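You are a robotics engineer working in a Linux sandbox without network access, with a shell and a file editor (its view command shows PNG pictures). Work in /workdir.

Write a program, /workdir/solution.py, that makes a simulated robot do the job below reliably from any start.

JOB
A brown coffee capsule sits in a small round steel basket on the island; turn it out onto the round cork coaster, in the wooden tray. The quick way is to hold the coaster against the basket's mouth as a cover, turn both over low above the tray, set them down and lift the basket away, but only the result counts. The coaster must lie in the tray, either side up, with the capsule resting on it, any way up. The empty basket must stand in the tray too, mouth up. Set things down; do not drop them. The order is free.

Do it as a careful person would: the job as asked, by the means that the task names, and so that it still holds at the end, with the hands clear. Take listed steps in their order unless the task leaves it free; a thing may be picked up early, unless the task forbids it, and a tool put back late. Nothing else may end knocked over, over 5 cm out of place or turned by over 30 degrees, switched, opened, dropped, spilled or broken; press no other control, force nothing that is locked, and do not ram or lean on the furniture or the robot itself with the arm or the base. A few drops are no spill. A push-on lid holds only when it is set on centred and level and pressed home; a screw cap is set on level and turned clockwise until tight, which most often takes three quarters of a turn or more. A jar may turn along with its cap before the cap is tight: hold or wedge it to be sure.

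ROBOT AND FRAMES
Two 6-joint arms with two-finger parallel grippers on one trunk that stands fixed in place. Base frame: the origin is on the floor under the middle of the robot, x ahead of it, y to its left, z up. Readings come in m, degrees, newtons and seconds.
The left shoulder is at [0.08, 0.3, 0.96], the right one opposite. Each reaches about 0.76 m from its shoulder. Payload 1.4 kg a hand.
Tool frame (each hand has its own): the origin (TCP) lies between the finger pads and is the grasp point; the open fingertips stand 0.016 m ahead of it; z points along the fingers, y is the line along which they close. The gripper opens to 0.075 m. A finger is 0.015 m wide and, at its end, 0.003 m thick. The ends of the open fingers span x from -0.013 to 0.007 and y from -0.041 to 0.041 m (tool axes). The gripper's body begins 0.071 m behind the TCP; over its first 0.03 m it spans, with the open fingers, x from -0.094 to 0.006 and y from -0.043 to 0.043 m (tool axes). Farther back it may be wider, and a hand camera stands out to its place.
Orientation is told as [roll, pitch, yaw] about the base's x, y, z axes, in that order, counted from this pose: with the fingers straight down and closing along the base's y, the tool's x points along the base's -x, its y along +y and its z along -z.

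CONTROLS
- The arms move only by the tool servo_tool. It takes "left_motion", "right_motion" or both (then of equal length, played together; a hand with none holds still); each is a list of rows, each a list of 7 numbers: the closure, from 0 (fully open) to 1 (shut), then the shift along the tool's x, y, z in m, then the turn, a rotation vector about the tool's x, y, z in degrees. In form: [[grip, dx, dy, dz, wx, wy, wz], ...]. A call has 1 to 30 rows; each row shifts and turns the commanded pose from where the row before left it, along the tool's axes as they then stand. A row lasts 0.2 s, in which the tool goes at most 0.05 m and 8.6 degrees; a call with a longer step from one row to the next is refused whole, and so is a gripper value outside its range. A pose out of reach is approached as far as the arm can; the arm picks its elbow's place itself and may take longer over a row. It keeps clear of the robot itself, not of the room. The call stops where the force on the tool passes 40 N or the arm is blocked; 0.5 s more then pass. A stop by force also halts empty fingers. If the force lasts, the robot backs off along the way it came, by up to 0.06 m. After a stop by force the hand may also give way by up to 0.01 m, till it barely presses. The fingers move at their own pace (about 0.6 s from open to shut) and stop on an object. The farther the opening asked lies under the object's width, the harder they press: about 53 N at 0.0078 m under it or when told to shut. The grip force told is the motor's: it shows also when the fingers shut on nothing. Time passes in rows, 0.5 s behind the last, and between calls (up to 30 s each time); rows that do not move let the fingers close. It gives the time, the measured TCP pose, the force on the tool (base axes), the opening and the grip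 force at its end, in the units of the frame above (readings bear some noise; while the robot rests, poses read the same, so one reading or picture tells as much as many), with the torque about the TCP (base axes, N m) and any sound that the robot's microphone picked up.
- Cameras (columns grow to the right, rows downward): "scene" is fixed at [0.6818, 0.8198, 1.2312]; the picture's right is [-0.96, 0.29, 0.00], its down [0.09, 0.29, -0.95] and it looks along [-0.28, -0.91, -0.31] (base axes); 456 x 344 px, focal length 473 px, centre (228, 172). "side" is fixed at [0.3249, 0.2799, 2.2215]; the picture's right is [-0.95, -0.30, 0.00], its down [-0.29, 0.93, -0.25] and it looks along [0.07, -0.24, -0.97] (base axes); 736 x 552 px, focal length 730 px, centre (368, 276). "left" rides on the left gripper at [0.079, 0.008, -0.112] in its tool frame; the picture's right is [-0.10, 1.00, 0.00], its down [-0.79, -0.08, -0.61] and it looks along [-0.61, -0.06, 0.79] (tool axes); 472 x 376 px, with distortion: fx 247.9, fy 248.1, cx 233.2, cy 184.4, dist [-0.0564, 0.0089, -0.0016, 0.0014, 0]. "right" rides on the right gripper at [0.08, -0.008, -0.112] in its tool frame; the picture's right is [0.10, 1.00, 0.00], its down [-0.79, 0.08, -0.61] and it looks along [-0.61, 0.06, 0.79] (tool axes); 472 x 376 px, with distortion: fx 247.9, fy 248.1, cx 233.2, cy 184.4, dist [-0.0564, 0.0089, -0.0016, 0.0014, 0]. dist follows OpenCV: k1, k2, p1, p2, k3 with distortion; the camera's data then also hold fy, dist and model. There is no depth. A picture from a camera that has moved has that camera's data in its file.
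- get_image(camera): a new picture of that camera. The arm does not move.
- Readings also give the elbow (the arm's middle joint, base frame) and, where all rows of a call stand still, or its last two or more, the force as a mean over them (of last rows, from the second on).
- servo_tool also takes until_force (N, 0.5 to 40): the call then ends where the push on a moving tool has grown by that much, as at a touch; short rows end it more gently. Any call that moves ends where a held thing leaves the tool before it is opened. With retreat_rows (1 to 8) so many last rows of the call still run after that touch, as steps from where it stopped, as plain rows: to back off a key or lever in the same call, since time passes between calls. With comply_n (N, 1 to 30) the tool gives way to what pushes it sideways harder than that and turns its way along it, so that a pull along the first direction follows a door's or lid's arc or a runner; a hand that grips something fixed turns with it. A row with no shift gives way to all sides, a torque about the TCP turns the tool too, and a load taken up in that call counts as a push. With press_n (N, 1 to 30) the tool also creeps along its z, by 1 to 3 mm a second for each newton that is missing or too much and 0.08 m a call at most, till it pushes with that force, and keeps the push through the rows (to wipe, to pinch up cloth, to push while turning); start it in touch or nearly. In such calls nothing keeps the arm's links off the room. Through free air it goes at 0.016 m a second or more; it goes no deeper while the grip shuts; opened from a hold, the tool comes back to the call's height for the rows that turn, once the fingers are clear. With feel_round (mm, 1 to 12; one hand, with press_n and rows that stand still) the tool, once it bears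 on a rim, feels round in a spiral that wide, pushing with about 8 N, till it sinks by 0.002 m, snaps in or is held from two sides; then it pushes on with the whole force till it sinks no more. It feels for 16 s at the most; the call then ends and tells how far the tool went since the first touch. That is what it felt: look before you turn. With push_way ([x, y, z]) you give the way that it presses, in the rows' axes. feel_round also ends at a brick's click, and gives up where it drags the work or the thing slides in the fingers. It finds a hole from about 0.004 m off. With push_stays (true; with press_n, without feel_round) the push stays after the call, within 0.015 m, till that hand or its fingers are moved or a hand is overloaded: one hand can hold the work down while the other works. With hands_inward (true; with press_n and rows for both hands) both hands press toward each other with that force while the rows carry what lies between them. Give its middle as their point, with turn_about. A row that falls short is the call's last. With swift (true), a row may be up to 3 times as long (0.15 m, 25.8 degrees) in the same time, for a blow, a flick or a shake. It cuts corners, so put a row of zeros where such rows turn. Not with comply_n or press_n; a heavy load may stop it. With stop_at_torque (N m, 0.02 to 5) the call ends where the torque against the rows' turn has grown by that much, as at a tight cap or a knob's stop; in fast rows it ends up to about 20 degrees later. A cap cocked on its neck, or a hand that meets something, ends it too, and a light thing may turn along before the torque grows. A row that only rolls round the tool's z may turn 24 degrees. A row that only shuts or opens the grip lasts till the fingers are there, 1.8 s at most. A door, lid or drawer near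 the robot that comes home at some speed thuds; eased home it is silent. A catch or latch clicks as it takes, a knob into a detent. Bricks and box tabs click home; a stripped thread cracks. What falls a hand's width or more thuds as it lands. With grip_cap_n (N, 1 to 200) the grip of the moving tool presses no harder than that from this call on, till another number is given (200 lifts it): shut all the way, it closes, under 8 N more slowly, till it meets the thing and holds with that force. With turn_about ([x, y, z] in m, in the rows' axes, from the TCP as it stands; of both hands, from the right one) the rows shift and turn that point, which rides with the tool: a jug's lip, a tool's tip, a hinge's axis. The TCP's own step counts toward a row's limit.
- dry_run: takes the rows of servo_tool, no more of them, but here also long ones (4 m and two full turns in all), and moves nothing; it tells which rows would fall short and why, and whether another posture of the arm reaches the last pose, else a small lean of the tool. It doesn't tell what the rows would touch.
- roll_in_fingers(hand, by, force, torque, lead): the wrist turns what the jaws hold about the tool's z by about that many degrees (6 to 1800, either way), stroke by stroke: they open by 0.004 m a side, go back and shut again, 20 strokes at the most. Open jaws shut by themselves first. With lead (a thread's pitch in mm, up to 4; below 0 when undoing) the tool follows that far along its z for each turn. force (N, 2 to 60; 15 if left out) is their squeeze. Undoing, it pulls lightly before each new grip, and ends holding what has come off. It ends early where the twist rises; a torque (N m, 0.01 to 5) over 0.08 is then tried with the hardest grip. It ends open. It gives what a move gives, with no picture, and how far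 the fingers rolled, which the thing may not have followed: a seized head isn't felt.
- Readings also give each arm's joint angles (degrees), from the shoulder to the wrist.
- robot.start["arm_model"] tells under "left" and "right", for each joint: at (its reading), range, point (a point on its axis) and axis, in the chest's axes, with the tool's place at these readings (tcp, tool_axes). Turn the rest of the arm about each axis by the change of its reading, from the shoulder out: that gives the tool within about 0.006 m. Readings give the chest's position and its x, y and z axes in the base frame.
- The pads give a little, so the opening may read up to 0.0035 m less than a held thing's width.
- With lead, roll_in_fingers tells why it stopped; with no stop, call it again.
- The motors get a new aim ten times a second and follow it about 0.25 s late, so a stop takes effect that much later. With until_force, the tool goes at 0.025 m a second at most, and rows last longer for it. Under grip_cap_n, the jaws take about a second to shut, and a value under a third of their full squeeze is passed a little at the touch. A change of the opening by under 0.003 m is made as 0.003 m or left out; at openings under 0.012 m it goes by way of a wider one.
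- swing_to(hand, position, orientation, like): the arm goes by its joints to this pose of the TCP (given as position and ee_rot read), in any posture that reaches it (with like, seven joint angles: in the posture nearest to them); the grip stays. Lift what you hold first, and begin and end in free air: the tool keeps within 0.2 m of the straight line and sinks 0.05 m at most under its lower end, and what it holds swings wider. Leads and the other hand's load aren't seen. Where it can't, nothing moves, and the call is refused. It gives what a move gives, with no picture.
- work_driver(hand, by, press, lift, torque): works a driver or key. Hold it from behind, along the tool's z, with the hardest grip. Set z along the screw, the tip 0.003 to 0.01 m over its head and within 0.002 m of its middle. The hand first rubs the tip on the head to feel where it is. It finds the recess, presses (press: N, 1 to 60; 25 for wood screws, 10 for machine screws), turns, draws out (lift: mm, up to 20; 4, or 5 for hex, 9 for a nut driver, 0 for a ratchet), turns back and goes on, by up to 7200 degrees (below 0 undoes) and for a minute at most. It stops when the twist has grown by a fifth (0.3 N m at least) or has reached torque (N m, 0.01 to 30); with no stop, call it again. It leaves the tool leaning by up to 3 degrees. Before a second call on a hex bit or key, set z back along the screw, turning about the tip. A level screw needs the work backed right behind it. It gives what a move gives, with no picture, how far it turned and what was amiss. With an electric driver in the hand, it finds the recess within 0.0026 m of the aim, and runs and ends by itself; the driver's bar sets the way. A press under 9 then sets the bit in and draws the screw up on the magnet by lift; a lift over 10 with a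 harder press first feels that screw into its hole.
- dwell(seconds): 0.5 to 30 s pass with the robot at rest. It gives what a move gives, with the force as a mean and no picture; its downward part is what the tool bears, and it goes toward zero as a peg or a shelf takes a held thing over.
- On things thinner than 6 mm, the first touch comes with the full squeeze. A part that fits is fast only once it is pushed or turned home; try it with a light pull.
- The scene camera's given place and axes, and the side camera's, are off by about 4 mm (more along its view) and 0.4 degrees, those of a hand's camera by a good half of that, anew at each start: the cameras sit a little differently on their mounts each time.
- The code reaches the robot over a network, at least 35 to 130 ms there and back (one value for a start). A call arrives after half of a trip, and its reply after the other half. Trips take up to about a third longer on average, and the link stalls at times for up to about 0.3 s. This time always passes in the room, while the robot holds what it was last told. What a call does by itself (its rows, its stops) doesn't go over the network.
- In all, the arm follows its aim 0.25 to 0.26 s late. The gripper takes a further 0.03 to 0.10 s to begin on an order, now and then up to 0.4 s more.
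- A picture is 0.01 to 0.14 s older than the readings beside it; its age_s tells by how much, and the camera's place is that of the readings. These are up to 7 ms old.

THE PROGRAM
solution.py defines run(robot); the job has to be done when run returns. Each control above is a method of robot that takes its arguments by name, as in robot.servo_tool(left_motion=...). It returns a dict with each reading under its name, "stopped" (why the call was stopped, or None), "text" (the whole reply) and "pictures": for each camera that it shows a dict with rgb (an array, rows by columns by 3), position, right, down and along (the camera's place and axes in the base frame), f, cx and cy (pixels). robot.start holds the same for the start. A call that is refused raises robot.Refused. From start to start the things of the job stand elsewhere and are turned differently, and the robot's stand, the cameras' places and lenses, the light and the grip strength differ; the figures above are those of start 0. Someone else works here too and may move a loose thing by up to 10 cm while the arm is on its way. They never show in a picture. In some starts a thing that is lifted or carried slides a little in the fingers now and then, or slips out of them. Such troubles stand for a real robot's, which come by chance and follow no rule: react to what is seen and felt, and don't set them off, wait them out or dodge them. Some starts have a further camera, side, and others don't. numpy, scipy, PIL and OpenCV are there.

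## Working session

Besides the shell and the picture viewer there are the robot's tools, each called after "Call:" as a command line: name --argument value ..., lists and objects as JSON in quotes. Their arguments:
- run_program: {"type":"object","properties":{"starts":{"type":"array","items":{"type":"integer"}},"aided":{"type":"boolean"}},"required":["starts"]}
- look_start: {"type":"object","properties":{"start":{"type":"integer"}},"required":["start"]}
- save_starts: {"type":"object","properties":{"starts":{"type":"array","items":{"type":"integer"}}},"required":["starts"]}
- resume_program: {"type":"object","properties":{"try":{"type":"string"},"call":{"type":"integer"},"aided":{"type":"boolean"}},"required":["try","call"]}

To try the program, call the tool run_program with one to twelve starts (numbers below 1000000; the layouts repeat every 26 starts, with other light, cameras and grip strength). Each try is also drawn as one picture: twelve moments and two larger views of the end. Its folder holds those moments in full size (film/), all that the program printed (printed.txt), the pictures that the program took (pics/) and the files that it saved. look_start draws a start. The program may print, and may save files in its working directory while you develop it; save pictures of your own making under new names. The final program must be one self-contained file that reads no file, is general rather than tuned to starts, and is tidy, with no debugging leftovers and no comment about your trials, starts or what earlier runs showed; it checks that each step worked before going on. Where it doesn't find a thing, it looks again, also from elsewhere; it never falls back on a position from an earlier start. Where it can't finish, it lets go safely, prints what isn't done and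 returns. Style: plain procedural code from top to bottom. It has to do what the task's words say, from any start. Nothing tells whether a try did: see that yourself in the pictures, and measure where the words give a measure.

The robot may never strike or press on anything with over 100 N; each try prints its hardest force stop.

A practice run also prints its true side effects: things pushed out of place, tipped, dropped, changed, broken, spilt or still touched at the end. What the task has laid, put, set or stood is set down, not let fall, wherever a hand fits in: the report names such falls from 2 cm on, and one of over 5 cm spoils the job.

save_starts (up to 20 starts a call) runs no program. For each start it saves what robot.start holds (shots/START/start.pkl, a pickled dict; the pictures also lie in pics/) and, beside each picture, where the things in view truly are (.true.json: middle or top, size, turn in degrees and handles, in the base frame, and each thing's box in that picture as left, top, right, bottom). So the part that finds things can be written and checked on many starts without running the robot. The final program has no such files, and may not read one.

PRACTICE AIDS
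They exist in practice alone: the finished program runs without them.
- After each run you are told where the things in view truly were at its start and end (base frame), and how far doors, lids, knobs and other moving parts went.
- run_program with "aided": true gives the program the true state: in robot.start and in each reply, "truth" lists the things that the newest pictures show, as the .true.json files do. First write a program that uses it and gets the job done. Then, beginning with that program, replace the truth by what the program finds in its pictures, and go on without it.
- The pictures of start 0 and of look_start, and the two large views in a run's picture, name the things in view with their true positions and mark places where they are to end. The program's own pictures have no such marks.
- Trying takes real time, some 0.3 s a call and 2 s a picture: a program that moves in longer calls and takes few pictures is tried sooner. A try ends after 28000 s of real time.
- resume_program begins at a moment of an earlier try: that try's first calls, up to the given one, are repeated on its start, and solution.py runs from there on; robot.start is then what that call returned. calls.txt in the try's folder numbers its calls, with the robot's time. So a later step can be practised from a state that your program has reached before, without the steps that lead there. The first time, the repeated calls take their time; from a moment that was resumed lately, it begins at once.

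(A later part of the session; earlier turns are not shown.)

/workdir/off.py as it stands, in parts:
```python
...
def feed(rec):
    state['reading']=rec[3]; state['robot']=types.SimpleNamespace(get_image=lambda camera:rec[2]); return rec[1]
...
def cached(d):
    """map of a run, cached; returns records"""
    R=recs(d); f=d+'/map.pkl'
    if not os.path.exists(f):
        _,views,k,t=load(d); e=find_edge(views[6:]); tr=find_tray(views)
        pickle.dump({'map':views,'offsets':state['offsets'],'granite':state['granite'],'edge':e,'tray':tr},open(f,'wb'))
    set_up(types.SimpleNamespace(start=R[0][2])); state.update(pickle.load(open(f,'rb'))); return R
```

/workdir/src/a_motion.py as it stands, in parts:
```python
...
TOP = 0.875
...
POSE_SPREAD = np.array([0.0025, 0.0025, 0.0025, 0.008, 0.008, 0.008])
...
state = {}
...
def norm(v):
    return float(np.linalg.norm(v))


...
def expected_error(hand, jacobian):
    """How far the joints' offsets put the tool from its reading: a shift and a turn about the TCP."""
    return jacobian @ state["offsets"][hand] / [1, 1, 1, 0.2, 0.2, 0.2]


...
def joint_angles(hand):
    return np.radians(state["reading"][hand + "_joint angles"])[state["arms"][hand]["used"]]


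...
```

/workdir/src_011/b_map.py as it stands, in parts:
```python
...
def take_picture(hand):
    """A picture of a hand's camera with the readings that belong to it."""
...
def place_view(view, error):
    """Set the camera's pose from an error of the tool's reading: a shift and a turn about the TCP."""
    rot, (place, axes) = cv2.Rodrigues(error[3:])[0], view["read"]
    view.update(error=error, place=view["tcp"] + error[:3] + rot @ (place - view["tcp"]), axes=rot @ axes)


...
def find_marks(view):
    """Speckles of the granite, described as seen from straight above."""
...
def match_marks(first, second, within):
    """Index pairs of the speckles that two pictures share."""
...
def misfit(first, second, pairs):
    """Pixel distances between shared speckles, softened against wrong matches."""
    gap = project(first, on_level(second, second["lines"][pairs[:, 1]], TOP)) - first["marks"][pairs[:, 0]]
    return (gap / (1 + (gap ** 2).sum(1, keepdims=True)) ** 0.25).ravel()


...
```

View /workdir/v/t.png

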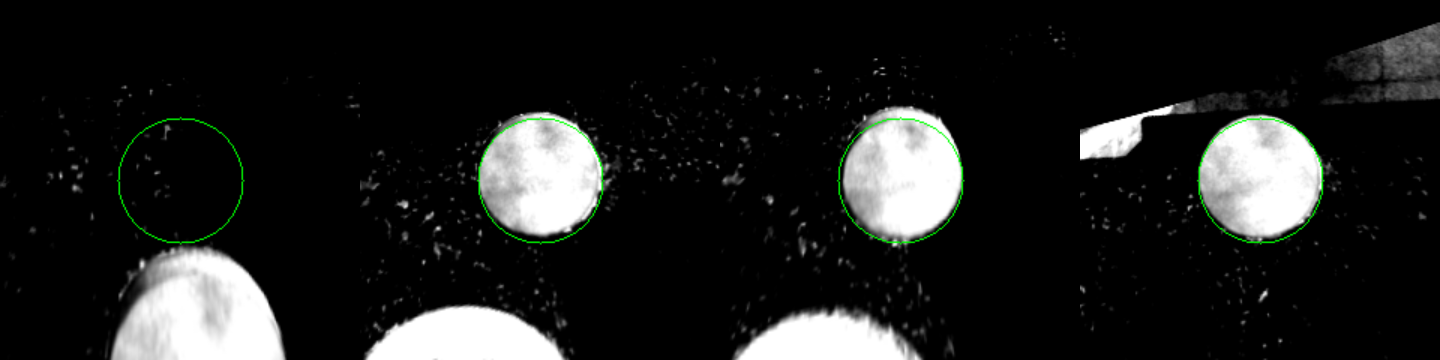

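```bash
cd /workdir; cat > t22.py <<'E'
exec(open('off.py').read())
def look2(hand,windows):
    view = take_picture(hand)
    expected = expected_error(hand, view["jacobian"])
    place_view(view, expected); ms=[]
    for within in windows:
        find_marks(view)
        links = [(other, match_marks(view, other, within)) for other in state["map"]]
        def residuals(x):
            place_view(view, expected + x * POSE_SPREAD)
            return np.concatenate([x] + [0.7 * misfit(view, other, pairs) for other, pairs in links if len(pairs)])
        residuals(least_squares(residuals, (view["error"]-expected)/POSE_SPREAD, max_nfev=25).x); ms.append(sum(len(p) for _,p in links))
    return view,ms,(view['error']-expected)*[1e3,1e3,1e3,57,57,57]
d,hand=sys.argv[1:3]
R=cached('runs/'+d); seen=[]
for i,r in enumerate(R):
    if i<9 or r[0] or r[1]!=hand: continue
    feed(r); q=np.degrees(joint_angles(hand))
    if any(norm(q-s)<3 for s in seen): continue
    seen.append(q); t=time.time()
    v,m1,e1=look2(hand,[.025]); v,m2,e2=look2(hand,[.1,.02])
    print(i,q.round().astype(int),'camz %.2f'%(v['place'][2]-TOP),m1,m2,e2.round(1),'d',(e2-e1).round(0)[:3])
E
python3 t22.py 014_start44 right; python3 t22.py 014_start44 left
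```

```text
9 [27 39 53 67 92  0] camz 0.17 [508] [497, 503] [-7.7  1.2 -1.9  0.2 -0.3  0.1] d [ 0. -0.  0.]
10 [ 27  15  95  33  88 -18] camz 0.14 [583] [518, 512] [-6.6  0.5 -1.3  0.4  0.1  0.1] d [-0.  0. -0.]
11 [ 31  25  92  26  91 -15] camz 0.09 [451] [432, 443] [-7.2 -1.3 -1.3  0.4 -0.  -0.1] d [-0.  0. -0.]
22 [ 8 51 32 76 92  0] camz 0.18 [393] [571, 541] [ 2.2  7.1 12.4  0.7 -2.9  0.2] d [-1.  0. -0.]
23 [10 21 86 35 97  6] camz 0.11 [0] [392, 481] [-23.5  -1.6 -36.8  -0.2   4.4  -0.1] d [-24.  -2. -37.]
26 [ 9 50 35 74 93  0] camz 0.18 [285] [532, 525] [ 5.7  8.1 17.8  0.7 -3.4 -0. ] d [-3. -0.  0.]
28 [ 9 48 38 72 93  0] camz 0.18 [521] [528, 500] [ 2.3  8.1  9.8  0.5 -2.4  0.3] d [-0. -0.  0.]
35 [-7  6 83 81 92 -5] camz 0.25 [699] [694, 684] [ 2.5  0.1 -2.8 -0.2 -0.2  0.1] d [0. 0. 0.]
36 [34 22 62 82 97 14] camz 0.26 [717] [708, 715] [-4.7 -1.1 -1.   0.1 -0.6 -0. ] d [ 0.  0. -0.]
37 [ 25  14  78  66  95 -64] camz 0.26 [600] [593, 602] [-4.1 -1.4 -1.   0.1 -0.2 -0.2] d [0. 0. 0.]
38 [ -7  11  80  72  93 -91] camz 0.28 [532] [530, 529] [ 2.8 -1.6 -1.3 -0.  -0.2  0.1] d [ 0.  0. -0.]
40 [ 9 39 58 57 93  0] camz 0.14 [230] [470, 529] [-11.5   2.2 -15.8  -0.1   2.   -0.1] d [ 2.  0. -1.]
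42 [ 8 47 58 38 97  5] camz 0.08 [497] [464, 466] [-4.7  8.5 -1.9  0.6 -0.3  0.1] d [-0.  0.  0.]
43 [ 8 48 65 31 97  4] camz 0.05 [228] [221, 220] [-4.   8.  -1.4  0.7 -0.4  0.2] d [ 0. -0. -0.]
44 [ 11   3 130   9  98   7] camz 0.05 [130] [124, 134] [ 0.5  1.2  0.9  0.6 -0.5  0. ] d [-0.  0. -0.]
45 [ 12  -1 135   8  99   7] camz 0.05 [102] [92, 108] [ 0.9  0.5  0.9  0.6 -0.5 -0. ] d [-0.  0.  0.]
47 [10 19 82 77 93  0] camz 0.21 [660] [684, 688] [ 0.4  0.8 -0.5 -0.4 -0.7  0.3] d [-0. -0. -0.]
21 [26 30 64 74 91 -1] camz 0.21 [544] [600, 573] [ 5.2  1.   2.7 -0.4  0.4 -0. ] d [ 0. -0. -0.]
48 [ 72  35 114 -40 128 104] camz 0.06 [0] [0, 0] [0. 0. 0. 0. 0. 0.] d [0. 0. 0.]
64 [ 4 40 47 76 91 -1] camz 0.20 [15] [15, 16] [-4.5  3.5 -0.7  0.1  0.5  0.2] d [-0. -0.  0.]
65 [25 32 61 76 91 -1] camz 0.21 [579] [636, 569] [ 5.7  1.3  3.2 -0.5  0.2  0.1] d [-0. -0. -0.]
66 [27 32 60 72 91 -1] camz 0.20 [446] [430, 494] [ 5.   2.9  1.6 -0.3  0.6  0.1] d [-0.  0.  0.]
67 [27 30 74 61 92 -1] camz 0.16 [140] [131, 150] [ 4.5  2.7  2.3 -0.3  0.2  0.5] d [-0.  0. -0.]
72 [ 6 33 68 63 92 -2] camz 0.17 [0] [0, 0] [0. 0. 0. 0. 0. 0.] d [0. 0. 0.]
74 [ 5 35 56 72 92 -1] camz 0.20 [13] [13, 53] [-1.8  2.5  4.6 -0.2  0.2 -0.6] d [-2. -0.  3.]
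75 [27 41 46 78 91 -1] camz 0.20 [504] [494, 503] [ 4.9  3.1  1.4 -0.4  0.3 -0.1] d [ 0.  0. -0.]
76 [ 5 39 51 75 91 -2] camz 0.20 [17] [17, 17] [-0.4  3.3  0.8  0.3  0.3 -0.1] d [ 0.  0. -0.]
```

```bash
cd /workdir; ls; wc -l src/*.py; cat src/a_motion.py
```

```text
b.sh
base.py
cam.py
ds.py
e1.py
e2.py
e3.py
e4.py
e5.py
kin.py
lg.sh
mk.py
mont.py
off.py
pics
r.py
runs
shots
show.py
sm.py
solution.py
src
src_011
start0
summ.py
t1.py
t10.py
t11.py
t12.py
t13.py
t14.py
t15.py
t16.py
t17.py
t18.py
t19.py
t2.py
t20.py
t21.py
t22.py
t3.py
t4.py
t5.py
t6.py
t7.py
t8.py
t9.py
tile.py
truepose.py
v
z.py
  254 src/a_motion.py
  180 src/b_map.py
  228 src/c_find.py
  410 src/d_steps.py
   17 src/dbg.py
   32 src/zdbg.py
 1121 total
import cv2
import numpy as np
from scipy.optimize import least_squares
from scipy.spatial.transform import Rotation

# Sizes of the furniture and the things (m).
TOP = 0.875
TRAY_OUTER, TRAY_INNER = np.array([0.135, 0.18]), np.array([0.12, 0.165])
TRAY_FLOOR, TRAY_RIM = TOP + 0.009, TOP + 0.04
COASTER_R, COASTER_H = 0.042, 0.007
BASKET_R, BASKET_H, BASKET_FLOOR, BASKET_SLOPE = 0.039, 0.027, 0.004, 8.0
CAPSULE_R, CAPSULE_TOP_R, CAPSULE_H = 0.015, 0.0115, 0.026

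# The grippers.
OPENING, TIP = 0.075, np.array([-0.003, 0.0, 0.016])
HOVER = TOP + 0.095
FINGERS_DOWN = np.diag([-1.0, 1.0, -1.0])
UP, LEVEL = np.eye(3)[2], np.eye(3)[:2]
SIDE = {"left": 1, "right": -1}

# The part of the island that the arms can work on, and how far the readings may be off.
WORK_LOW, WORK_HIGH = np.array([0.25, -0.5]), np.array([0.72, 0.55])
JOINT_SPREAD = np.radians([0.6, 0.6, 0.6, 1.8, 1.8, 1.8])
POSE_SPREAD = np.array([0.0025, 0.0025, 0.0025, 0.008, 0.008, 0.008])

CELL = 0.002

state = {}


# ---------------------------------------------------------------- geometry

def norm(v):
    return float(np.linalg.norm(v))


def heading(degrees):
    a = np.radians(degrees)
    return np.array([np.cos(a), np.sin(a), 0.0])


def bearing(v):
    return float(np.degrees(np.arctan2(v[1], v[0])))


def apart(a, b):
    return norm((a - b)[:2])


def at_height(p, z):
    return np.array([p[0], p[1], z])


def turn(rotvec):
    return Rotation.from_rotvec(rotvec).as_matrix()


def rotvec(matrix):
    return Rotation.from_matrix(matrix).as_rotvec()


def attitude(azimuth, lean, spin=0.0):
    """Tool axes with the fingers leaning from straight down toward an azimuth, then spun about themselves."""
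    return (Rotation.from_euler("ZY", [azimuth, -lean], degrees=True).as_matrix()
            @ FINGERS_DOWN @ turn(np.radians(spin) * UP))


# ---------------------------------------------------------------- arm model

def forward(hand, angles):
    """Tool place, tool axes and Jacobian at these joint angles (radians)."""
    arm = state["arms"][hand]
    rot, shift, axes, points = np.eye(3), state["chest"].copy(), [], []
    for axis, point, change in zip(arm["axis"], arm["point"], angles - arm["at"]):
        axes.append(rot @ axis)
        points.append(shift + rot @ point)
        step = cv2.Rodrigues(axis * change)[0]
        shift, rot = shift + rot @ (point - step @ point), rot @ step
    place, axes = shift + rot @ arm["tcp"], np.array(axes)
    return place, rot @ arm["tool"], np.hstack([np.cross(axes, place - np.array(points)), 0.2 * axes]).T


def solve_arm(hand, place, axes):
    """Joint angles for a read pose, and whether they reach it with some room to spare."""
    arm = state["arms"][hand]
    angles = np.radians([0.0, 30.0, 90.0, 20.0, 90.0, 0.0])
    angles[0] = np.radians(azimuth_from(hand, place)) * arm["axis"][0][2]
    for _ in range(40):
        p, r, jac = forward(hand, angles)
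        error = np.r_[place - p, 0.2 * rotvec(axes @ r.T)]
        if norm(error) < 2e-4:
            return angles, True
        step = np.linalg.solve(jac.T @ jac + 1e-4 * np.eye(6), jac.T @ error)
        angles = np.clip(angles + step * min(1.0, 0.5 / max(norm(step), 1e-9)), arm["low"], arm["high"])
    return angles, False


def azimuth_from(hand, place):
    return bearing(place - state["chest"] - state["arms"][hand]["point"][0])


def expected_error(hand, jacobian):
    """How far the joints' offsets put the tool from its reading: a shift and a turn about the TCP."""
    return jacobian @ state["offsets"][hand] / [1, 1, 1, 0.2, 0.2, 0.2]


def error_at(hand, angles):
    return expected_error(hand, forward(hand, angles)[2]) + state["rest"][hand]


def plan(hand, place, axes):
    """The joint angles and the read pose that bring the tool to a true pose, or None if it is out of reach."""
    error = error_at(hand, solve_arm(hand, place, axes)[0])
    pose = place - error[:3], turn(-error[3:]) @ axes
    angles, reached = solve_arm(hand, *pose)
    return (angles, pose) if reached else None


def reachable(hand, places, axes):
    return all(plan(hand, place + 0.006 * heading(azimuth_from(hand, place)), axes) is not None for place in places)


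def set_up(robot):
    start = robot.start
    state.clear()
    state.update(robot=robot, reading=start, chest=np.array(start["chest position"]), arms={}, aim={}, grip={},
                 offsets={}, rest={}, granite={}, map=[], at={})
    for hand in SIDE:
        model = start["arm_model"][hand]
        used = [i for i, axis in enumerate(model["axis"]) if norm(axis) > 0.5]
        limits = np.array(model["range"])[used] + [2.0, -2.0]
        limits[2, 0] = 15.0
        state["arms"][hand] = {
            "axis": [np.array(model["axis"][i]) / norm(model["axis"][i]) for i in used],
            "point": np.array(model["point"])[used], "at": np.radians(model["at"])[used], "used": used,
            "low": np.radians(limits[:, 0]), "high": np.radians(limits[:, 1]),
            "tcp": np.array(model["tcp"]), "tool": Rotation.from_matrix(np.array(model["tool_axes"]).T).as_matrix()}
        state["aim"][hand], state["grip"][hand] = read_pose(hand), 0.0
        state["offsets"][hand], state["rest"][hand], state["granite"][hand] = np.zeros(6), np.zeros(6), np.zeros(2)


# ---------------------------------------------------------------- motion

def read_pose(hand):
    reading = state["reading"]
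    axes = Rotation.from_euler("xyz", reading[hand + "_ee_rot"], degrees=True).as_matrix() @ FINGERS_DOWN
    return np.array(reading[hand + "_position"]), axes


def joint_angles(hand):
    return np.radians(state["reading"][hand + "_joint angles"])[state["arms"][hand]["used"]]


def width(hand):
    return state["reading"][hand + "_width"]


def corrected(hand, pose):
    error = error_at(hand, joint_angles(hand))
    return pose[0] + error[:3], turn(error[3:]) @ pose[1]


def true_pose(hand):
    return corrected(hand, read_pose(hand))


def true_aim(hand):
    return corrected(hand, state["aim"][hand])


def play(hand, poses, grips=None, **options):
    """Send the hand through read poses, one a row. False if it was stopped or fell short."""
    grips = [state["grip"][hand]] * len(poses) if grips is None else grips
    for first in range(0, len(poses), 30):
        place, axes = state["aim"][hand]
        rows = []
        for (p, r), grip in zip(poses[first:first + 30], grips[first:first + 30]):
            rows.append([float(v) for v in (grip, *(axes.T @ (p - place)), *np.degrees(rotvec(axes.T @ r)))])
            place, axes = p, r
        try:
            state["reading"] = state["robot"].servo_tool(**{hand + "_motion": rows}, **options)
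        except state["robot"].Refused:
            return False
        state["aim"][hand], state["grip"][hand] = (place, axes), rows[-1][0]
        DEBUG_move(hand)
        if state["reading"]["stopped"] or norm(read_pose(hand)[0] - place) > 0.035:
            state["aim"][hand] = read_pose(hand)
            return False
    return True


def glide(hand, place, axes, step=0.02, opening=None, **options):
    """Straight line to a read pose; the fingers go to an opening meanwhile."""
    p0, r0 = state["aim"][hand]
    swing = rotvec(axes @ r0.T)
    count = max(1, np.ceil(norm(place - p0) / step), np.ceil(np.degrees(norm(swing)) / min(7.0, 400 * step)))
    shares = np.linspace(0, 1, int(count) + 1)[1:]
    first = state["grip"][hand]
    last = first if opening is None else np.clip(1 - opening / OPENING, 0, 1)
    return play(hand, [(p0 + (place - p0) * t, turn(swing * t) @ r0) for t in shares],
                list(np.clip(first + (last - first) * shares, 0, 1)), **options)


def move(hand, place, axes, **options):
    """Straight line to a true pose."""
    goal = plan(hand, place, axes)
    return goal is not None and glide(hand, *goal[1], **options)


def nudge(hand, shift, **options):
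    place, axes = state["aim"][hand]
    return glide(hand, place + shift, axes, **options)


def set_opening(hand, opening, **options):
    return nudge(hand, np.zeros(3), opening=opening, **options)


def settle(hand, place, within=0.0015):
    """Take up the lag of the soft joints till the tool stands at a true place."""
    for _ in range(3):
        lag = place - true_pose(hand)[0]
        if norm(lag) < within:
            break
        lead = true_aim(hand)[0] - place
        nudge(hand, np.clip(lead + 0.8 * lag, -0.012, 0.012) - lead, step=0.006)
    return norm(place - true_pose(hand)[0]) < 0.007


def touch_down(hand, expected):
    """Lower the tool in small steps till it no longer follows. False if it meets nothing near the expected height."""
    heights = [read_pose(hand)[0][2]]
    while true_pose(hand)[0][2] > expected - 0.015 and nudge(hand, -0.003 * UP):
        heights.append(read_pose(hand)[0][2])
        lead = heights[-1] - state["aim"][hand][0][2]
        if len(heights) > 2 and (heights[-3] - heights[-1] < 0.0015 and lead > 0.008 or lead > 0.018):
            return nudge(hand, (lead - 0.003) * UP)
    return False


def travel(hand, place, axes):
    """Free move by the joints, for a hand that is clear above the things."""
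    state["rest"][hand] = np.zeros(6)
    goal = plan(hand, place, axes)
    if goal is None:
        return False
    now, floor = joint_angles(hand), min(read_pose(hand)[0][2], goal[1][0][2])
    path = [forward(hand, now + (goal[0] - now) * t)[:2] for t in np.linspace(0, 1, 151)[1:-1]]
    path = [(at_height(p, max(p[2], floor)), r) for p, r in path] + [goal[1]]
    poses = [state["aim"][hand]]
    for pose, following in zip(path, path[1:]):
        if norm(following[0] - poses[-1][0]) > 0.04 or np.degrees(norm(rotvec(following[1] @ poses[-1][1].T))) > 7.5:
            poses.append(pose)
    return play(hand, poses[1:] + path[-1:])
```

```bash
cd /workdir; cat src/b_map.py
```

```text
# ---------------------------------------------------------------- cameras

def take_picture(hand):
    """A picture of a hand's camera with the readings that belong to it."""
    reply = state["robot"].get_image(camera=hand)
    DEBUG_pic(hand, reply)
    picture = reply["pictures"][hand]
    tcp, tool = read_pose(hand)
    axes = Rotation.from_matrix(np.array([picture["right"], picture["down"], picture["along"]]).T).as_matrix()
    view = {"hand": hand, "rgb": np.ascontiguousarray(picture["rgb"]), "read": (np.array(picture["position"]), axes),
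            "lens": np.array([[picture["f"], 0, picture["cx"]], [0, picture.get("fy", picture["f"]), picture["cy"]],
                              [0, 0, 1.0]]),
            "dist": np.array(picture.get("dist", np.zeros(5)), float), "tcp": tcp, "tool": tool,
            "jacobian": forward(hand, joint_angles(hand))[2]}
    place_view(view, np.zeros(6))
    view["free"] = not_hidden(view, width(hand))
    add_shades(view)
    return view


def place_view(view, error):
    """Set the camera's pose from an error of the tool's reading: a shift and a turn about the TCP."""
    rot, (place, axes) = cv2.Rodrigues(error[3:])[0], view["read"]
    view.update(error=error, place=view["tcp"] + error[:3] + rot @ (place - view["tcp"]), axes=rot @ axes)


def project(view, points):
    local = (np.asarray(points) - view["place"]) @ view["axes"]
    depth = np.maximum(local[..., 2], 0.55 * np.linalg.norm(local, axis=-1))
    x, y = local[..., 0] / depth, local[..., 1] / depth
    k1, k2, p1, p2, k3 = view["dist"]
    r2 = x * x + y * y
    radial = 1 + r2 * (k1 + r2 * (k2 + r2 * k3))
    x, y = x * radial + 2 * p1 * x * y + p2 * (r2 + 2 * x * x), y * radial + p1 * (r2 + 2 * y * y) + 2 * p2 * x * y
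    pixels = np.stack([x, y], -1) * np.diag(view["lens"])[:2] + view["lens"][:2, 2]
    return np.where(local[..., 2:] < depth[..., None], -1e3, pixels)


def sight_lines(view, pixels):
    flat = cv2.undistortPoints(np.asarray(pixels, float).reshape(-1, 1, 2), view["lens"], view["dist"])[:, 0]
    return np.c_[flat, np.ones(len(flat))]


def on_level(view, lines, z):
    rays = lines @ view["axes"].T
    return view["place"] + rays * ((z - view["place"][2]) / np.minimum(rays[:, 2:], -1e-3))


def sample(image, pixels):
    flat = np.asarray(pixels, np.float32).reshape(-1, 2)
    grid = np.resize(flat, (-(-len(flat) // 1000), 1000, 2))
    values = cv2.remap(image, grid, None, cv2.INTER_LINEAR).reshape((-1,) + image.shape[2:])
    return values[:len(flat)].reshape(pixels.shape[:-1] + image.shape[2:])


def not_hidden(view, opening):
    """1 where the picture shows the room, 0 where it shows the gripper."""
    free = np.ones(view["rgb"].shape[:2], np.uint8)
    outline = np.array([(0.006, -0.004, 0.019), (0.006, 0.007, 0.019), (-0.014, -0.004, 0.019), (-0.014, 0.007, 0.019),
                        (-0.018, 0.033, -0.03), (-0.018, -0.004, -0.07), (-0.018, 0.04, -0.064),
                        (-0.06, -0.004, -0.07), (-0.06, 0.04, -0.07)]) + [0, opening / 2, 0]
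    for side in (-1, 1):
        local = (view["tcp"] + outline * [1, side, 1] @ view["tool"].T - view["place"]) @ view["axes"]
        pixels = (local / local[:, 2:]) @ view["lens"].T
        cv2.fillConvexPoly(free, cv2.convexHull(pixels[:, :2].astype(np.int32)), 0)
    free[int(view["lens"][1, 2] + 0.28 * view["lens"][1, 1]):] = 0
    free[[0, -1]], free[:, [0, -1]] = 0, 0
    return free.astype(np.float32)


def level_grid(low, high, cell, z):
    x, y = np.meshgrid(np.arange(low[0], high[0], cell), np.arange(low[1], high[1], cell), indexing="ij")
    return np.stack([x, y, np.full_like(x, z)], -1)


def pixel_size(view, points):
    """The long side of what one pixel covers of a level surface."""
    offset = points - view["place"]
    return (offset @ view["axes"][:, 2]) ** 2 / (view["lens"][0, 0] * np.maximum(-offset[..., 2], 1e-3))


def add_shades(view):
    """The picture as logarithms: how light each pixel is, and how much yellower and redder than the granite."""
    red, green, blue = cv2.split(np.log(cv2.GaussianBlur(view["rgb"].astype(np.float32), (0, 0), 0.6) + 12))
    yellow, reddish = state["granite"][view["hand"]].astype(np.float32)
    view.update(light=green, yellow=green - blue - yellow, red=red - green - reddish)
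    view["wood"] = np.clip((view["yellow"] - 0.08) / 0.2, 0, 1)
    view["rust"] = view["red"] - 0.5 * view["yellow"]
    view["glow"] = red - 0.5 * blue


# ---------------------------------------------------------------- map of the island's top

def find_marks(view):
    """Speckles of the granite, described as seen from straight above."""
    cell = 0.0012
    grid = level_grid(WORK_LOW - 0.05, WORK_HIGH + 0.1, cell, TOP)
    pixels = project(view, grid)
    grey = cv2.cvtColor(view["rgb"], cv2.COLOR_RGB2GRAY)
    near = view["place"][2] - TOP < 0.2
    flat = cv2.GaussianBlur(sample(cv2.GaussianBlur(grey, (0, 0), 0.8) if near else grey, pixels), (0, 0), 0.8)
    usable = view["free"] * (cv2.blur(view["yellow"], (9, 9)) < 0.4)
    usable = ((sample(usable, pixels) > 0.9) & (pixel_size(view, grid) < 0.0035)).astype(np.uint8)
    sift = cv2.SIFT_create(contrastThreshold=0.025)
    spots = {(k.pt, k.size): k for k in sift.detect(flat, cv2.erode(usable, np.ones((7, 7), np.uint8)))}
    for spot in spots.values():
        spot.angle = 0.0
    spots, looks = sift.compute(flat, list(spots.values())) if spots else ([], None)
    places = grid[0, 0] + cell * np.array([(k.pt[1] - 0.25, k.pt[0] - 0.25, 0) for k in spots]).reshape(-1, 3)
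    view["marks"] = project(view, places)
    view["looks"] = looks
    view["lines"] = sight_lines(view, view["marks"]) if len(places) else places


def match_marks(first, second, within):
    """Index pairs of the speckles that two pictures share."""
    if min(len(first["lines"]), len(second["lines"])) < 12:
        return np.zeros((0, 2), int)
    a, b = (on_level(v, v["lines"], TOP)[:, :2].astype(np.float32) for v in (first, second))
    close = (np.abs(a[:, None, 0] - b[:, 0]) < within) & (np.abs(a[:, None, 1] - b[:, 1]) < within)
    found = cv2.BFMatcher().knnMatch(first["looks"], second["looks"], 2, close.astype(np.uint8))
    pairs = np.array([(m[0].queryIdx, m[0].trainIdx) for m in found
                      if len(m) == 2 and m[0].distance < min(0.8 * m[1].distance, 300)]).reshape(-1, 2)
    if len(pairs) >= 12:
        good = cv2.findHomography(a[pairs[:, 0]] * 1e3, b[pairs[:, 1]] * 1e3, cv2.RANSAC, 1.8)[1]
        if good is not None and good.sum() >= 12:
            pairs = pairs[good[:, 0] > 0]
            return pairs[::len(pairs) // 150 + 1]
    return np.zeros((0, 2), int)


def misfit(first, second, pairs):
    """Pixel distances between shared speckles, softened against wrong matches."""
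    gap = project(first, on_level(second, second["lines"][pairs[:, 1]], TOP)) - first["marks"][pairs[:, 0]]
    return (gap / (1 + (gap ** 2).sum(1, keepdims=True)) ** 0.25).ravel()


def build_map(views):
    """Fit the joints' offsets so that all pictures agree on the granite, and keep the pictures as the map."""
    for view in views:
        find_marks(view)
    for hand in SIDE:
        own = [view for view in views if view["hand"] == hand and len(view["marks"])]
        state["granite"][hand] += [np.median(np.concatenate([sample(cv2.blur(view[name], (7, 7)), view["marks"])
                                                             for view in own])) for name in ("yellow", "red")]
    for view in views:
        add_shades(view)
    links = [(a, b, match_marks(a, b, 0.07)) for i, a in enumerate(views) for b in views[:i]]
    links = [link for link in links if len(link[2])]

    def residuals(x):
        state["offsets"] = {hand: x[6 * i:6 * i + 6] * JOINT_SPREAD for i, hand in enumerate(SIDE)}
        for view, rest in zip(views, x[12:].reshape(-1, 6)):
            place_view(view, expected_error(view["hand"], view["jacobian"]) + rest * POSE_SPREAD)
        return np.concatenate([x] + [misfit(*link) for link in links]
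                              + [misfit(b, a, pairs[:, ::-1]) for a, b, pairs in links])

    residuals(least_squares(residuals, np.zeros(12 + 6 * len(views)), max_nfev=25).x)
    state["map"] = views
    return len(links)


def look(hand):
    """Take a picture, find its true pose on the map and correct the hand's reading by it."""
    view = take_picture(hand)
    expected = expected_error(hand, view["jacobian"])
    place_view(view, expected)
    find_marks(view)
    links = [(other, match_marks(view, other, 0.025)) for other in state["map"]]

    def residuals(x):
        place_view(view, expected + x * POSE_SPREAD)
        return np.concatenate([x] + [0.7 * misfit(view, other, pairs) for other, pairs in links if len(pairs)])

    residuals(least_squares(residuals, np.zeros(6), max_nfev=25).x)
    view["matched"] = sum(len(pairs) for _, pairs in links)
    state["rest"][hand] = view["error"] - expected
    return view
```

```bash
cd /workdir; cat src/c_find.py
```

```text
# ---------------------------------------------------------------- finding the things

def from_above(views, name, grid):
    """One shade of the pictures laid out on a level grid, and where any of them shows it."""
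    total, weight = np.zeros(grid.shape[:2]), np.zeros(grid.shape[:2])
    for view in views:
        pixels, size = project(view, grid), np.maximum(pixel_size(view, grid), 0.001)
        share = (sample(view["free"], pixels) > 0.9) * (size < 0.007) / size ** 2
        total += share * sample(view[name], pixels)
        weight += share
    return total / np.maximum(weight, 1.0), (weight > 0).astype(float)


def area_mean(layer, shape, least=0.4):
    """The mean of a laid-out shade over a shape round each cell; nan where too little of the shape is seen."""
    kernel = shape / shape.sum()
    total, seen = (cv2.filter2D(part, -1, kernel, borderType=cv2.BORDER_CONSTANT) for part in layer)
    return np.where(seen > least, total / np.maximum(seen, 1e-6), np.nan)


def ring(inner, outer):
    steps = np.arange(-int(outer / CELL), int(outer / CELL) + 1) * CELL
    distance = np.hypot(steps[:, None], steps)
    return (distance >= inner) & (distance <= outer)


def best_cell(grid, score):
    score = np.nan_to_num(score, nan=-9.0)
    index = np.unravel_index(np.argmax(score), score.shape)
    return grid[index], float(score[index])


def circle(radius):
    normals = np.array([heading(a) for a in np.arange(0, 360, 6)])
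    return radius * normals, normals


def rectangle(half, yaw):
    sides = [(half[i] * heading(yaw + a) + t * half[1 - i] * heading(yaw + a + 90), heading(yaw + a))
             for i, a in ((0, 0), (1, 90), (0, 180), (1, 270)) for t in np.linspace(-0.85, 0.85, 16)]
    return tuple(np.array(sides).transpose(1, 0, 2))


def fit_outline(views, name, foot, outline, heights, spans, sign=1):
    """Shift an upright thing's outline, within the spans, to where a shade falls most across it.

    The heights are those of the outline where it faces the camera and where it faces away.
    With sign -1 the shade is to rise, with 0 to change either way."""
    points, normals = outline
    steps = np.stack(np.meshgrid(*[np.linspace(-1, 1, 9)] * len(spans)), -1).reshape(-1, len(spans)) @ spans
    for scale in (1.0, 0.45, 0.2, 0.08):
        feet, total, count = foot + scale * steps, 0.0, np.full(len(steps), 1e-9)
        for view in views:
            rim = points + np.where(((view["place"] - foot - points) * normals).sum(1) > 0, *heights)[:, None] * UP
            along = project(view, foot + rim + 0.001 * np.cross(UP, normals)) - project(view, foot + rim)
            across = along[:, ::-1] * [-1, 1] / np.maximum(np.linalg.norm(along, axis=1, keepdims=True), 1e-6)
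            distance = np.linalg.norm(foot + rim - view["place"], axis=1)
            gap = np.maximum(0.25 * scale * norm(spans[0]) * view["lens"][0, 0] / distance, 1.3)
            pixels = project(view, feet[:, None] + rim)
            inner, outer = pixels - gap[:, None] * across, pixels + gap[:, None] * across
            share = (sample(view["free"], inner) * sample(view["free"], outer) > 0.9) / distance ** 4
            fall = sample(view[name], inner) - sample(view[name], outer)
            if sign == 0:
                fall = np.minimum(np.abs(fall + np.roll(fall, 1, 1) + np.roll(fall, -1, 1)) / 3, 0.6)
            total, count = total + (sign or 1) * (fall * share).sum(1), count + share.sum(1)
        foot, score = best_cell(feet, total / np.maximum(count, 0.8 * count.max()))
    return foot, score


def find_tray(views):
    """The tray's middle and the bearing of its short side, or None."""
    cell = 0.005
    grid = level_grid(WORK_LOW - 0.15, WORK_HIGH + 0.15, cell, TRAY_RIM - 0.01)
    wood = from_above(views, "wood", grid)
    around = level_grid([-0.27, -0.27], [0.271, 0.271], cell, 0.0)
    within = ((grid[..., :2] > WORK_LOW) & (grid[..., :2] < WORK_HIGH - 0.07)).all(-1)
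    found = []
    for yaw in range(-90, 90, 3):
        beyond = (np.abs(around @ np.array([heading(yaw), heading(yaw + 90)]).T) - TRAY_OUTER).max(-1)
        score = area_mean(wood, beyond < -0.005) - area_mean(wood, (beyond > 0.008) & (beyond < 0.03), 0.25)
        found.append((*best_cell(grid, np.where(within, score, np.nan)), yaw))
    centre, score, yaw = max(found, key=lambda item: item[1])
    DEBUG("tray", centre, score, yaw)
    if score < 0.45:
        return None
    fits = [(*fit_outline(views, "wood", at_height(centre, TOP), rectangle(TRAY_OUTER, a), (0, TRAY_RIM - TOP),
                          0.018 * LEVEL), a)
            for a in yaw + np.arange(-4, 4.1, 1.0)]
    centre, _, yaw = max(fits, key=lambda item: item[1])
    return centre, yaw


def inside_tray(points):
    """How far points lie inside the tray's inner walls; below 0 if they are outside."""
    centre, yaw = state["tray"]
    return (TRAY_INNER - np.abs((points - centre) @ np.array([heading(yaw), heading(yaw + 90)]).T)).min(-1)


def inside_edge(points):
    point, inward = state["edge"]
    return (points - point) @ inward


def distance_from(grid, place):
    return np.linalg.norm((grid - place)[..., :2], axis=-1)


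def search_grid(z, near):
    """A level grid over the work area or round a place, and which of its cells are to be searched."""
    if near is None:
        grid = level_grid(WORK_LOW - 0.05, WORK_HIGH + 0.07, CELL, z)
        return grid, (inside_edge(grid) > -0.005) & (grid[..., 0] < WORK_HIGH[0])
    grid = level_grid(near - 0.19, near + 0.19, CELL, z)
    return grid, (inside_edge(grid) > -0.005) & (distance_from(grid, near) < 0.115)


def find_coaster(views, near=None):
    """The middle of the coaster's underside, or None."""
    grid, possible = search_grid(TOP + COASTER_H, near)
    wood = from_above(views, "wood", grid)
    score = area_mean(wood, ring(0.02, 0.04), 0.5) - area_mean(wood, ring(0.047, 0.06), 0.5)
    centre, score = best_cell(grid, np.where(possible & (inside_tray(grid) < -0.04), score, np.nan))
    foot, edge = fit_outline(views, "wood", at_height(centre, TOP), circle(COASTER_R), (0, COASTER_H), 0.009 * LEVEL)
    DEBUG("coaster island", centre, score, edge)
    if score > 0.7 and edge > 0.3:
        return foot
    grid, possible = search_grid(TRAY_FLOOR + COASTER_H, near)
    yellow, light = from_above(views, "yellow", grid), from_above(views, "light", grid)
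    disc, around = ring(0.028, 0.04), ring(0.046, 0.054)
    possible &= (inside_tray(grid) > 0.03) & (area_mean(yellow, disc, 0.5) > 0.2)
    possible &= area_mean(light, disc) > area_mean(light, around) - 0.3
    if state["at"].get("basket") is not None:
        possible &= distance_from(grid, state["at"]["basket"]) > 0.06
    centre, score = best_cell(grid, np.where(possible, area_mean(yellow, around) - area_mean(yellow, disc), np.nan))
    foot, edge = fit_outline(views, "yellow", at_height(centre, TRAY_FLOOR), circle(COASTER_R), (0, COASTER_H),
                             0.012 * LEVEL, -1)
    DEBUG("coaster tray", centre, score, edge)
    return foot if score > 0.12 and edge > 0.1 else None


def find_basket(views, near=None):
    """The middle of the basket's underside, or None."""
    mouth = circle(BASKET_R - 0.001), (BASKET_H, BASKET_H), 0.012 * LEVEL
    grid, possible = search_grid(TRAY_FLOOR + BASKET_H, near)
    yellow, light = from_above(views, "yellow", grid), from_above(views, "light", grid)
    possible &= inside_tray(grid) > 0.02
    possible &= area_mean(light, ring(0.016, 0.033), 0.5) < area_mean(light, ring(0.047, 0.06)) - 0.4
    score = area_mean(yellow, ring(0.047, 0.06)) - area_mean(yellow, ring(0.028, 0.037), 0.5)
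    centre, score = best_cell(grid, np.where(possible, score, np.nan))
    DEBUG("basket tray", centre, score)
    if score > 0.25:
        return fit_outline(views, "yellow", at_height(centre, TRAY_FLOOR), *mouth, -1)[0]
    grid, possible = search_grid(TOP + BASKET_H / 2, near)
    possible &= (inside_tray(grid) < -0.03) & (inside_edge(grid) > 0.01)
    light, rust = from_above(views, "light", grid), from_above(views, "rust", grid)
    granite = np.median(np.r_[light[0][possible & (light[1] > 0)], 0.0])
    score = (np.minimum(area_mean(light, ring(0.055, 0.075)), granite) - area_mean(light, ring(0, 0.034), 0.5)
             - 4 * np.abs(area_mean(rust, ring(0.055, 0.07))))
    centre, score = best_cell(grid, np.where(possible, score, np.nan))
    DEBUG("basket island", centre, score)
    if score < 0.68:
        return None
    away = heading(bearing(centre - views[0]["place"]))
    foot, edge = max((fit_outline(views, "light", at_height(centre + shift * away, TOP), *mouth, 0)
                      for shift in (-0.012, 0.004, 0.02, 0.036)), key=lambda fit: fit[1])
    DEBUG("basket fits", foot, edge)
    return foot if edge > 0.3 else None


def level_under(place):
    """The height of what a small thing at this place rests on."""
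    coaster = state["at"].get("coaster")
    if coaster is not None and apart(place, coaster) < COASTER_R:
        return coaster[2] + COASTER_H
    return TRAY_FLOOR if inside_tray(place) > 0 else TOP


def find_capsule(views, near=None):
    """The middle of the capsule's underside, or None."""
    basket = find_basket(views, near)
    if basket is not None:
        grid = search_grid(basket[2] + BASKET_FLOOR + CAPSULE_H, basket)[0]
        red = from_above(views, "red", grid)
        top, around = area_mean(red, ring(0, 0.009), 0.8), area_mean(red, ring(0.018, 0.026))
        centre, score = best_cell(grid, np.where((distance_from(grid, basket) < 0.026) & (top > 0.4), top - around, np.nan))
        DEBUG("capsule basket", centre, score)
        if score > 0.25:
            return fit_outline(views, "glow", centre - CAPSULE_H * UP, circle(CAPSULE_TOP_R), (CAPSULE_H, CAPSULE_H),
                               0.01 * LEVEL)[0]
    grid, possible = search_grid(TRAY_FLOOR + 0.019, near)
    rust = from_above(views, "rust", grid)
    score = area_mean(rust, ring(0, 0.012), 0.8) - 4 * np.maximum(area_mean(rust, ring(0.035, 0.06)), 0)
    centre, score = best_cell(grid, np.where(possible, score, np.nan))
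    DEBUG("capsule", centre, score)
    if score < 0.3:
        return None
    return fit_outline(views, "rust", at_height(centre, level_under(centre)), circle(CAPSULE_R), (0.004, CAPSULE_H),
                       0.015 * LEVEL)[0]


FINDERS = {"basket": find_basket, "coaster": find_coaster, "capsule": find_capsule}


def find_edge(views):
    """A point of the island's near edge and the direction inward, from where the granite's speckles end."""
    cell, found = 0.001, []
    grid = level_grid([WORK_LOW[0] - 0.03, -0.42], [WORK_LOW[0] + 0.27, 0.0], cell, TOP)
    middle = grid[0, :, 1].mean()
    rough, seen = np.zeros(grid.shape[:2]), np.zeros(grid.shape[:2])
    for view in views:
        light, shown = from_above([view], "light", grid)
        shown = shown * (pixel_size(view, grid) < 0.003) * (cv2.blur(from_above([view], "wood", grid)[0], (9, 9)) < 0.6)
        shown = cv2.erode(shown, np.ones((1, 7), np.uint8))
        rough += shown * np.minimum(np.abs(np.roll(light, 2, 1) - np.roll(light, -2, 1)), 0.2)
        seen += shown
    for slope in np.arange(-0.09, 0.091, 0.006):
        shear = np.array([[1, 0, 0], [slope, 1, -slope * grid.shape[1] / 2]])
        sums = [cv2.warpAffine(part, shear, grid.shape[1::-1], flags=cv2.INTER_LINEAR | cv2.WARP_INVERSE_MAP).sum(1)
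                for part in (rough, seen)]
        band = np.convolve(sums[0], np.ones(8), "valid") / np.maximum(np.convolve(sums[1], np.ones(8), "valid"), 1e-6)
        band[np.convolve(sums[1], np.ones(8), "valid") < 400] = np.nan
        rise = np.nan_to_num(band[8:] - band[:-8], nan=-1.0)
        found.append((rise.max(), grid[0, 0, 0] + (np.argmax(rise) + 7.5) * cell, slope))
    rise, x, slope = max(found)
    DEBUG("edge", rise, x, slope)
    return (np.array([x - 0.002, middle, 0.0]), heading(-np.degrees(slope))) if rise > 0.03 else None
```

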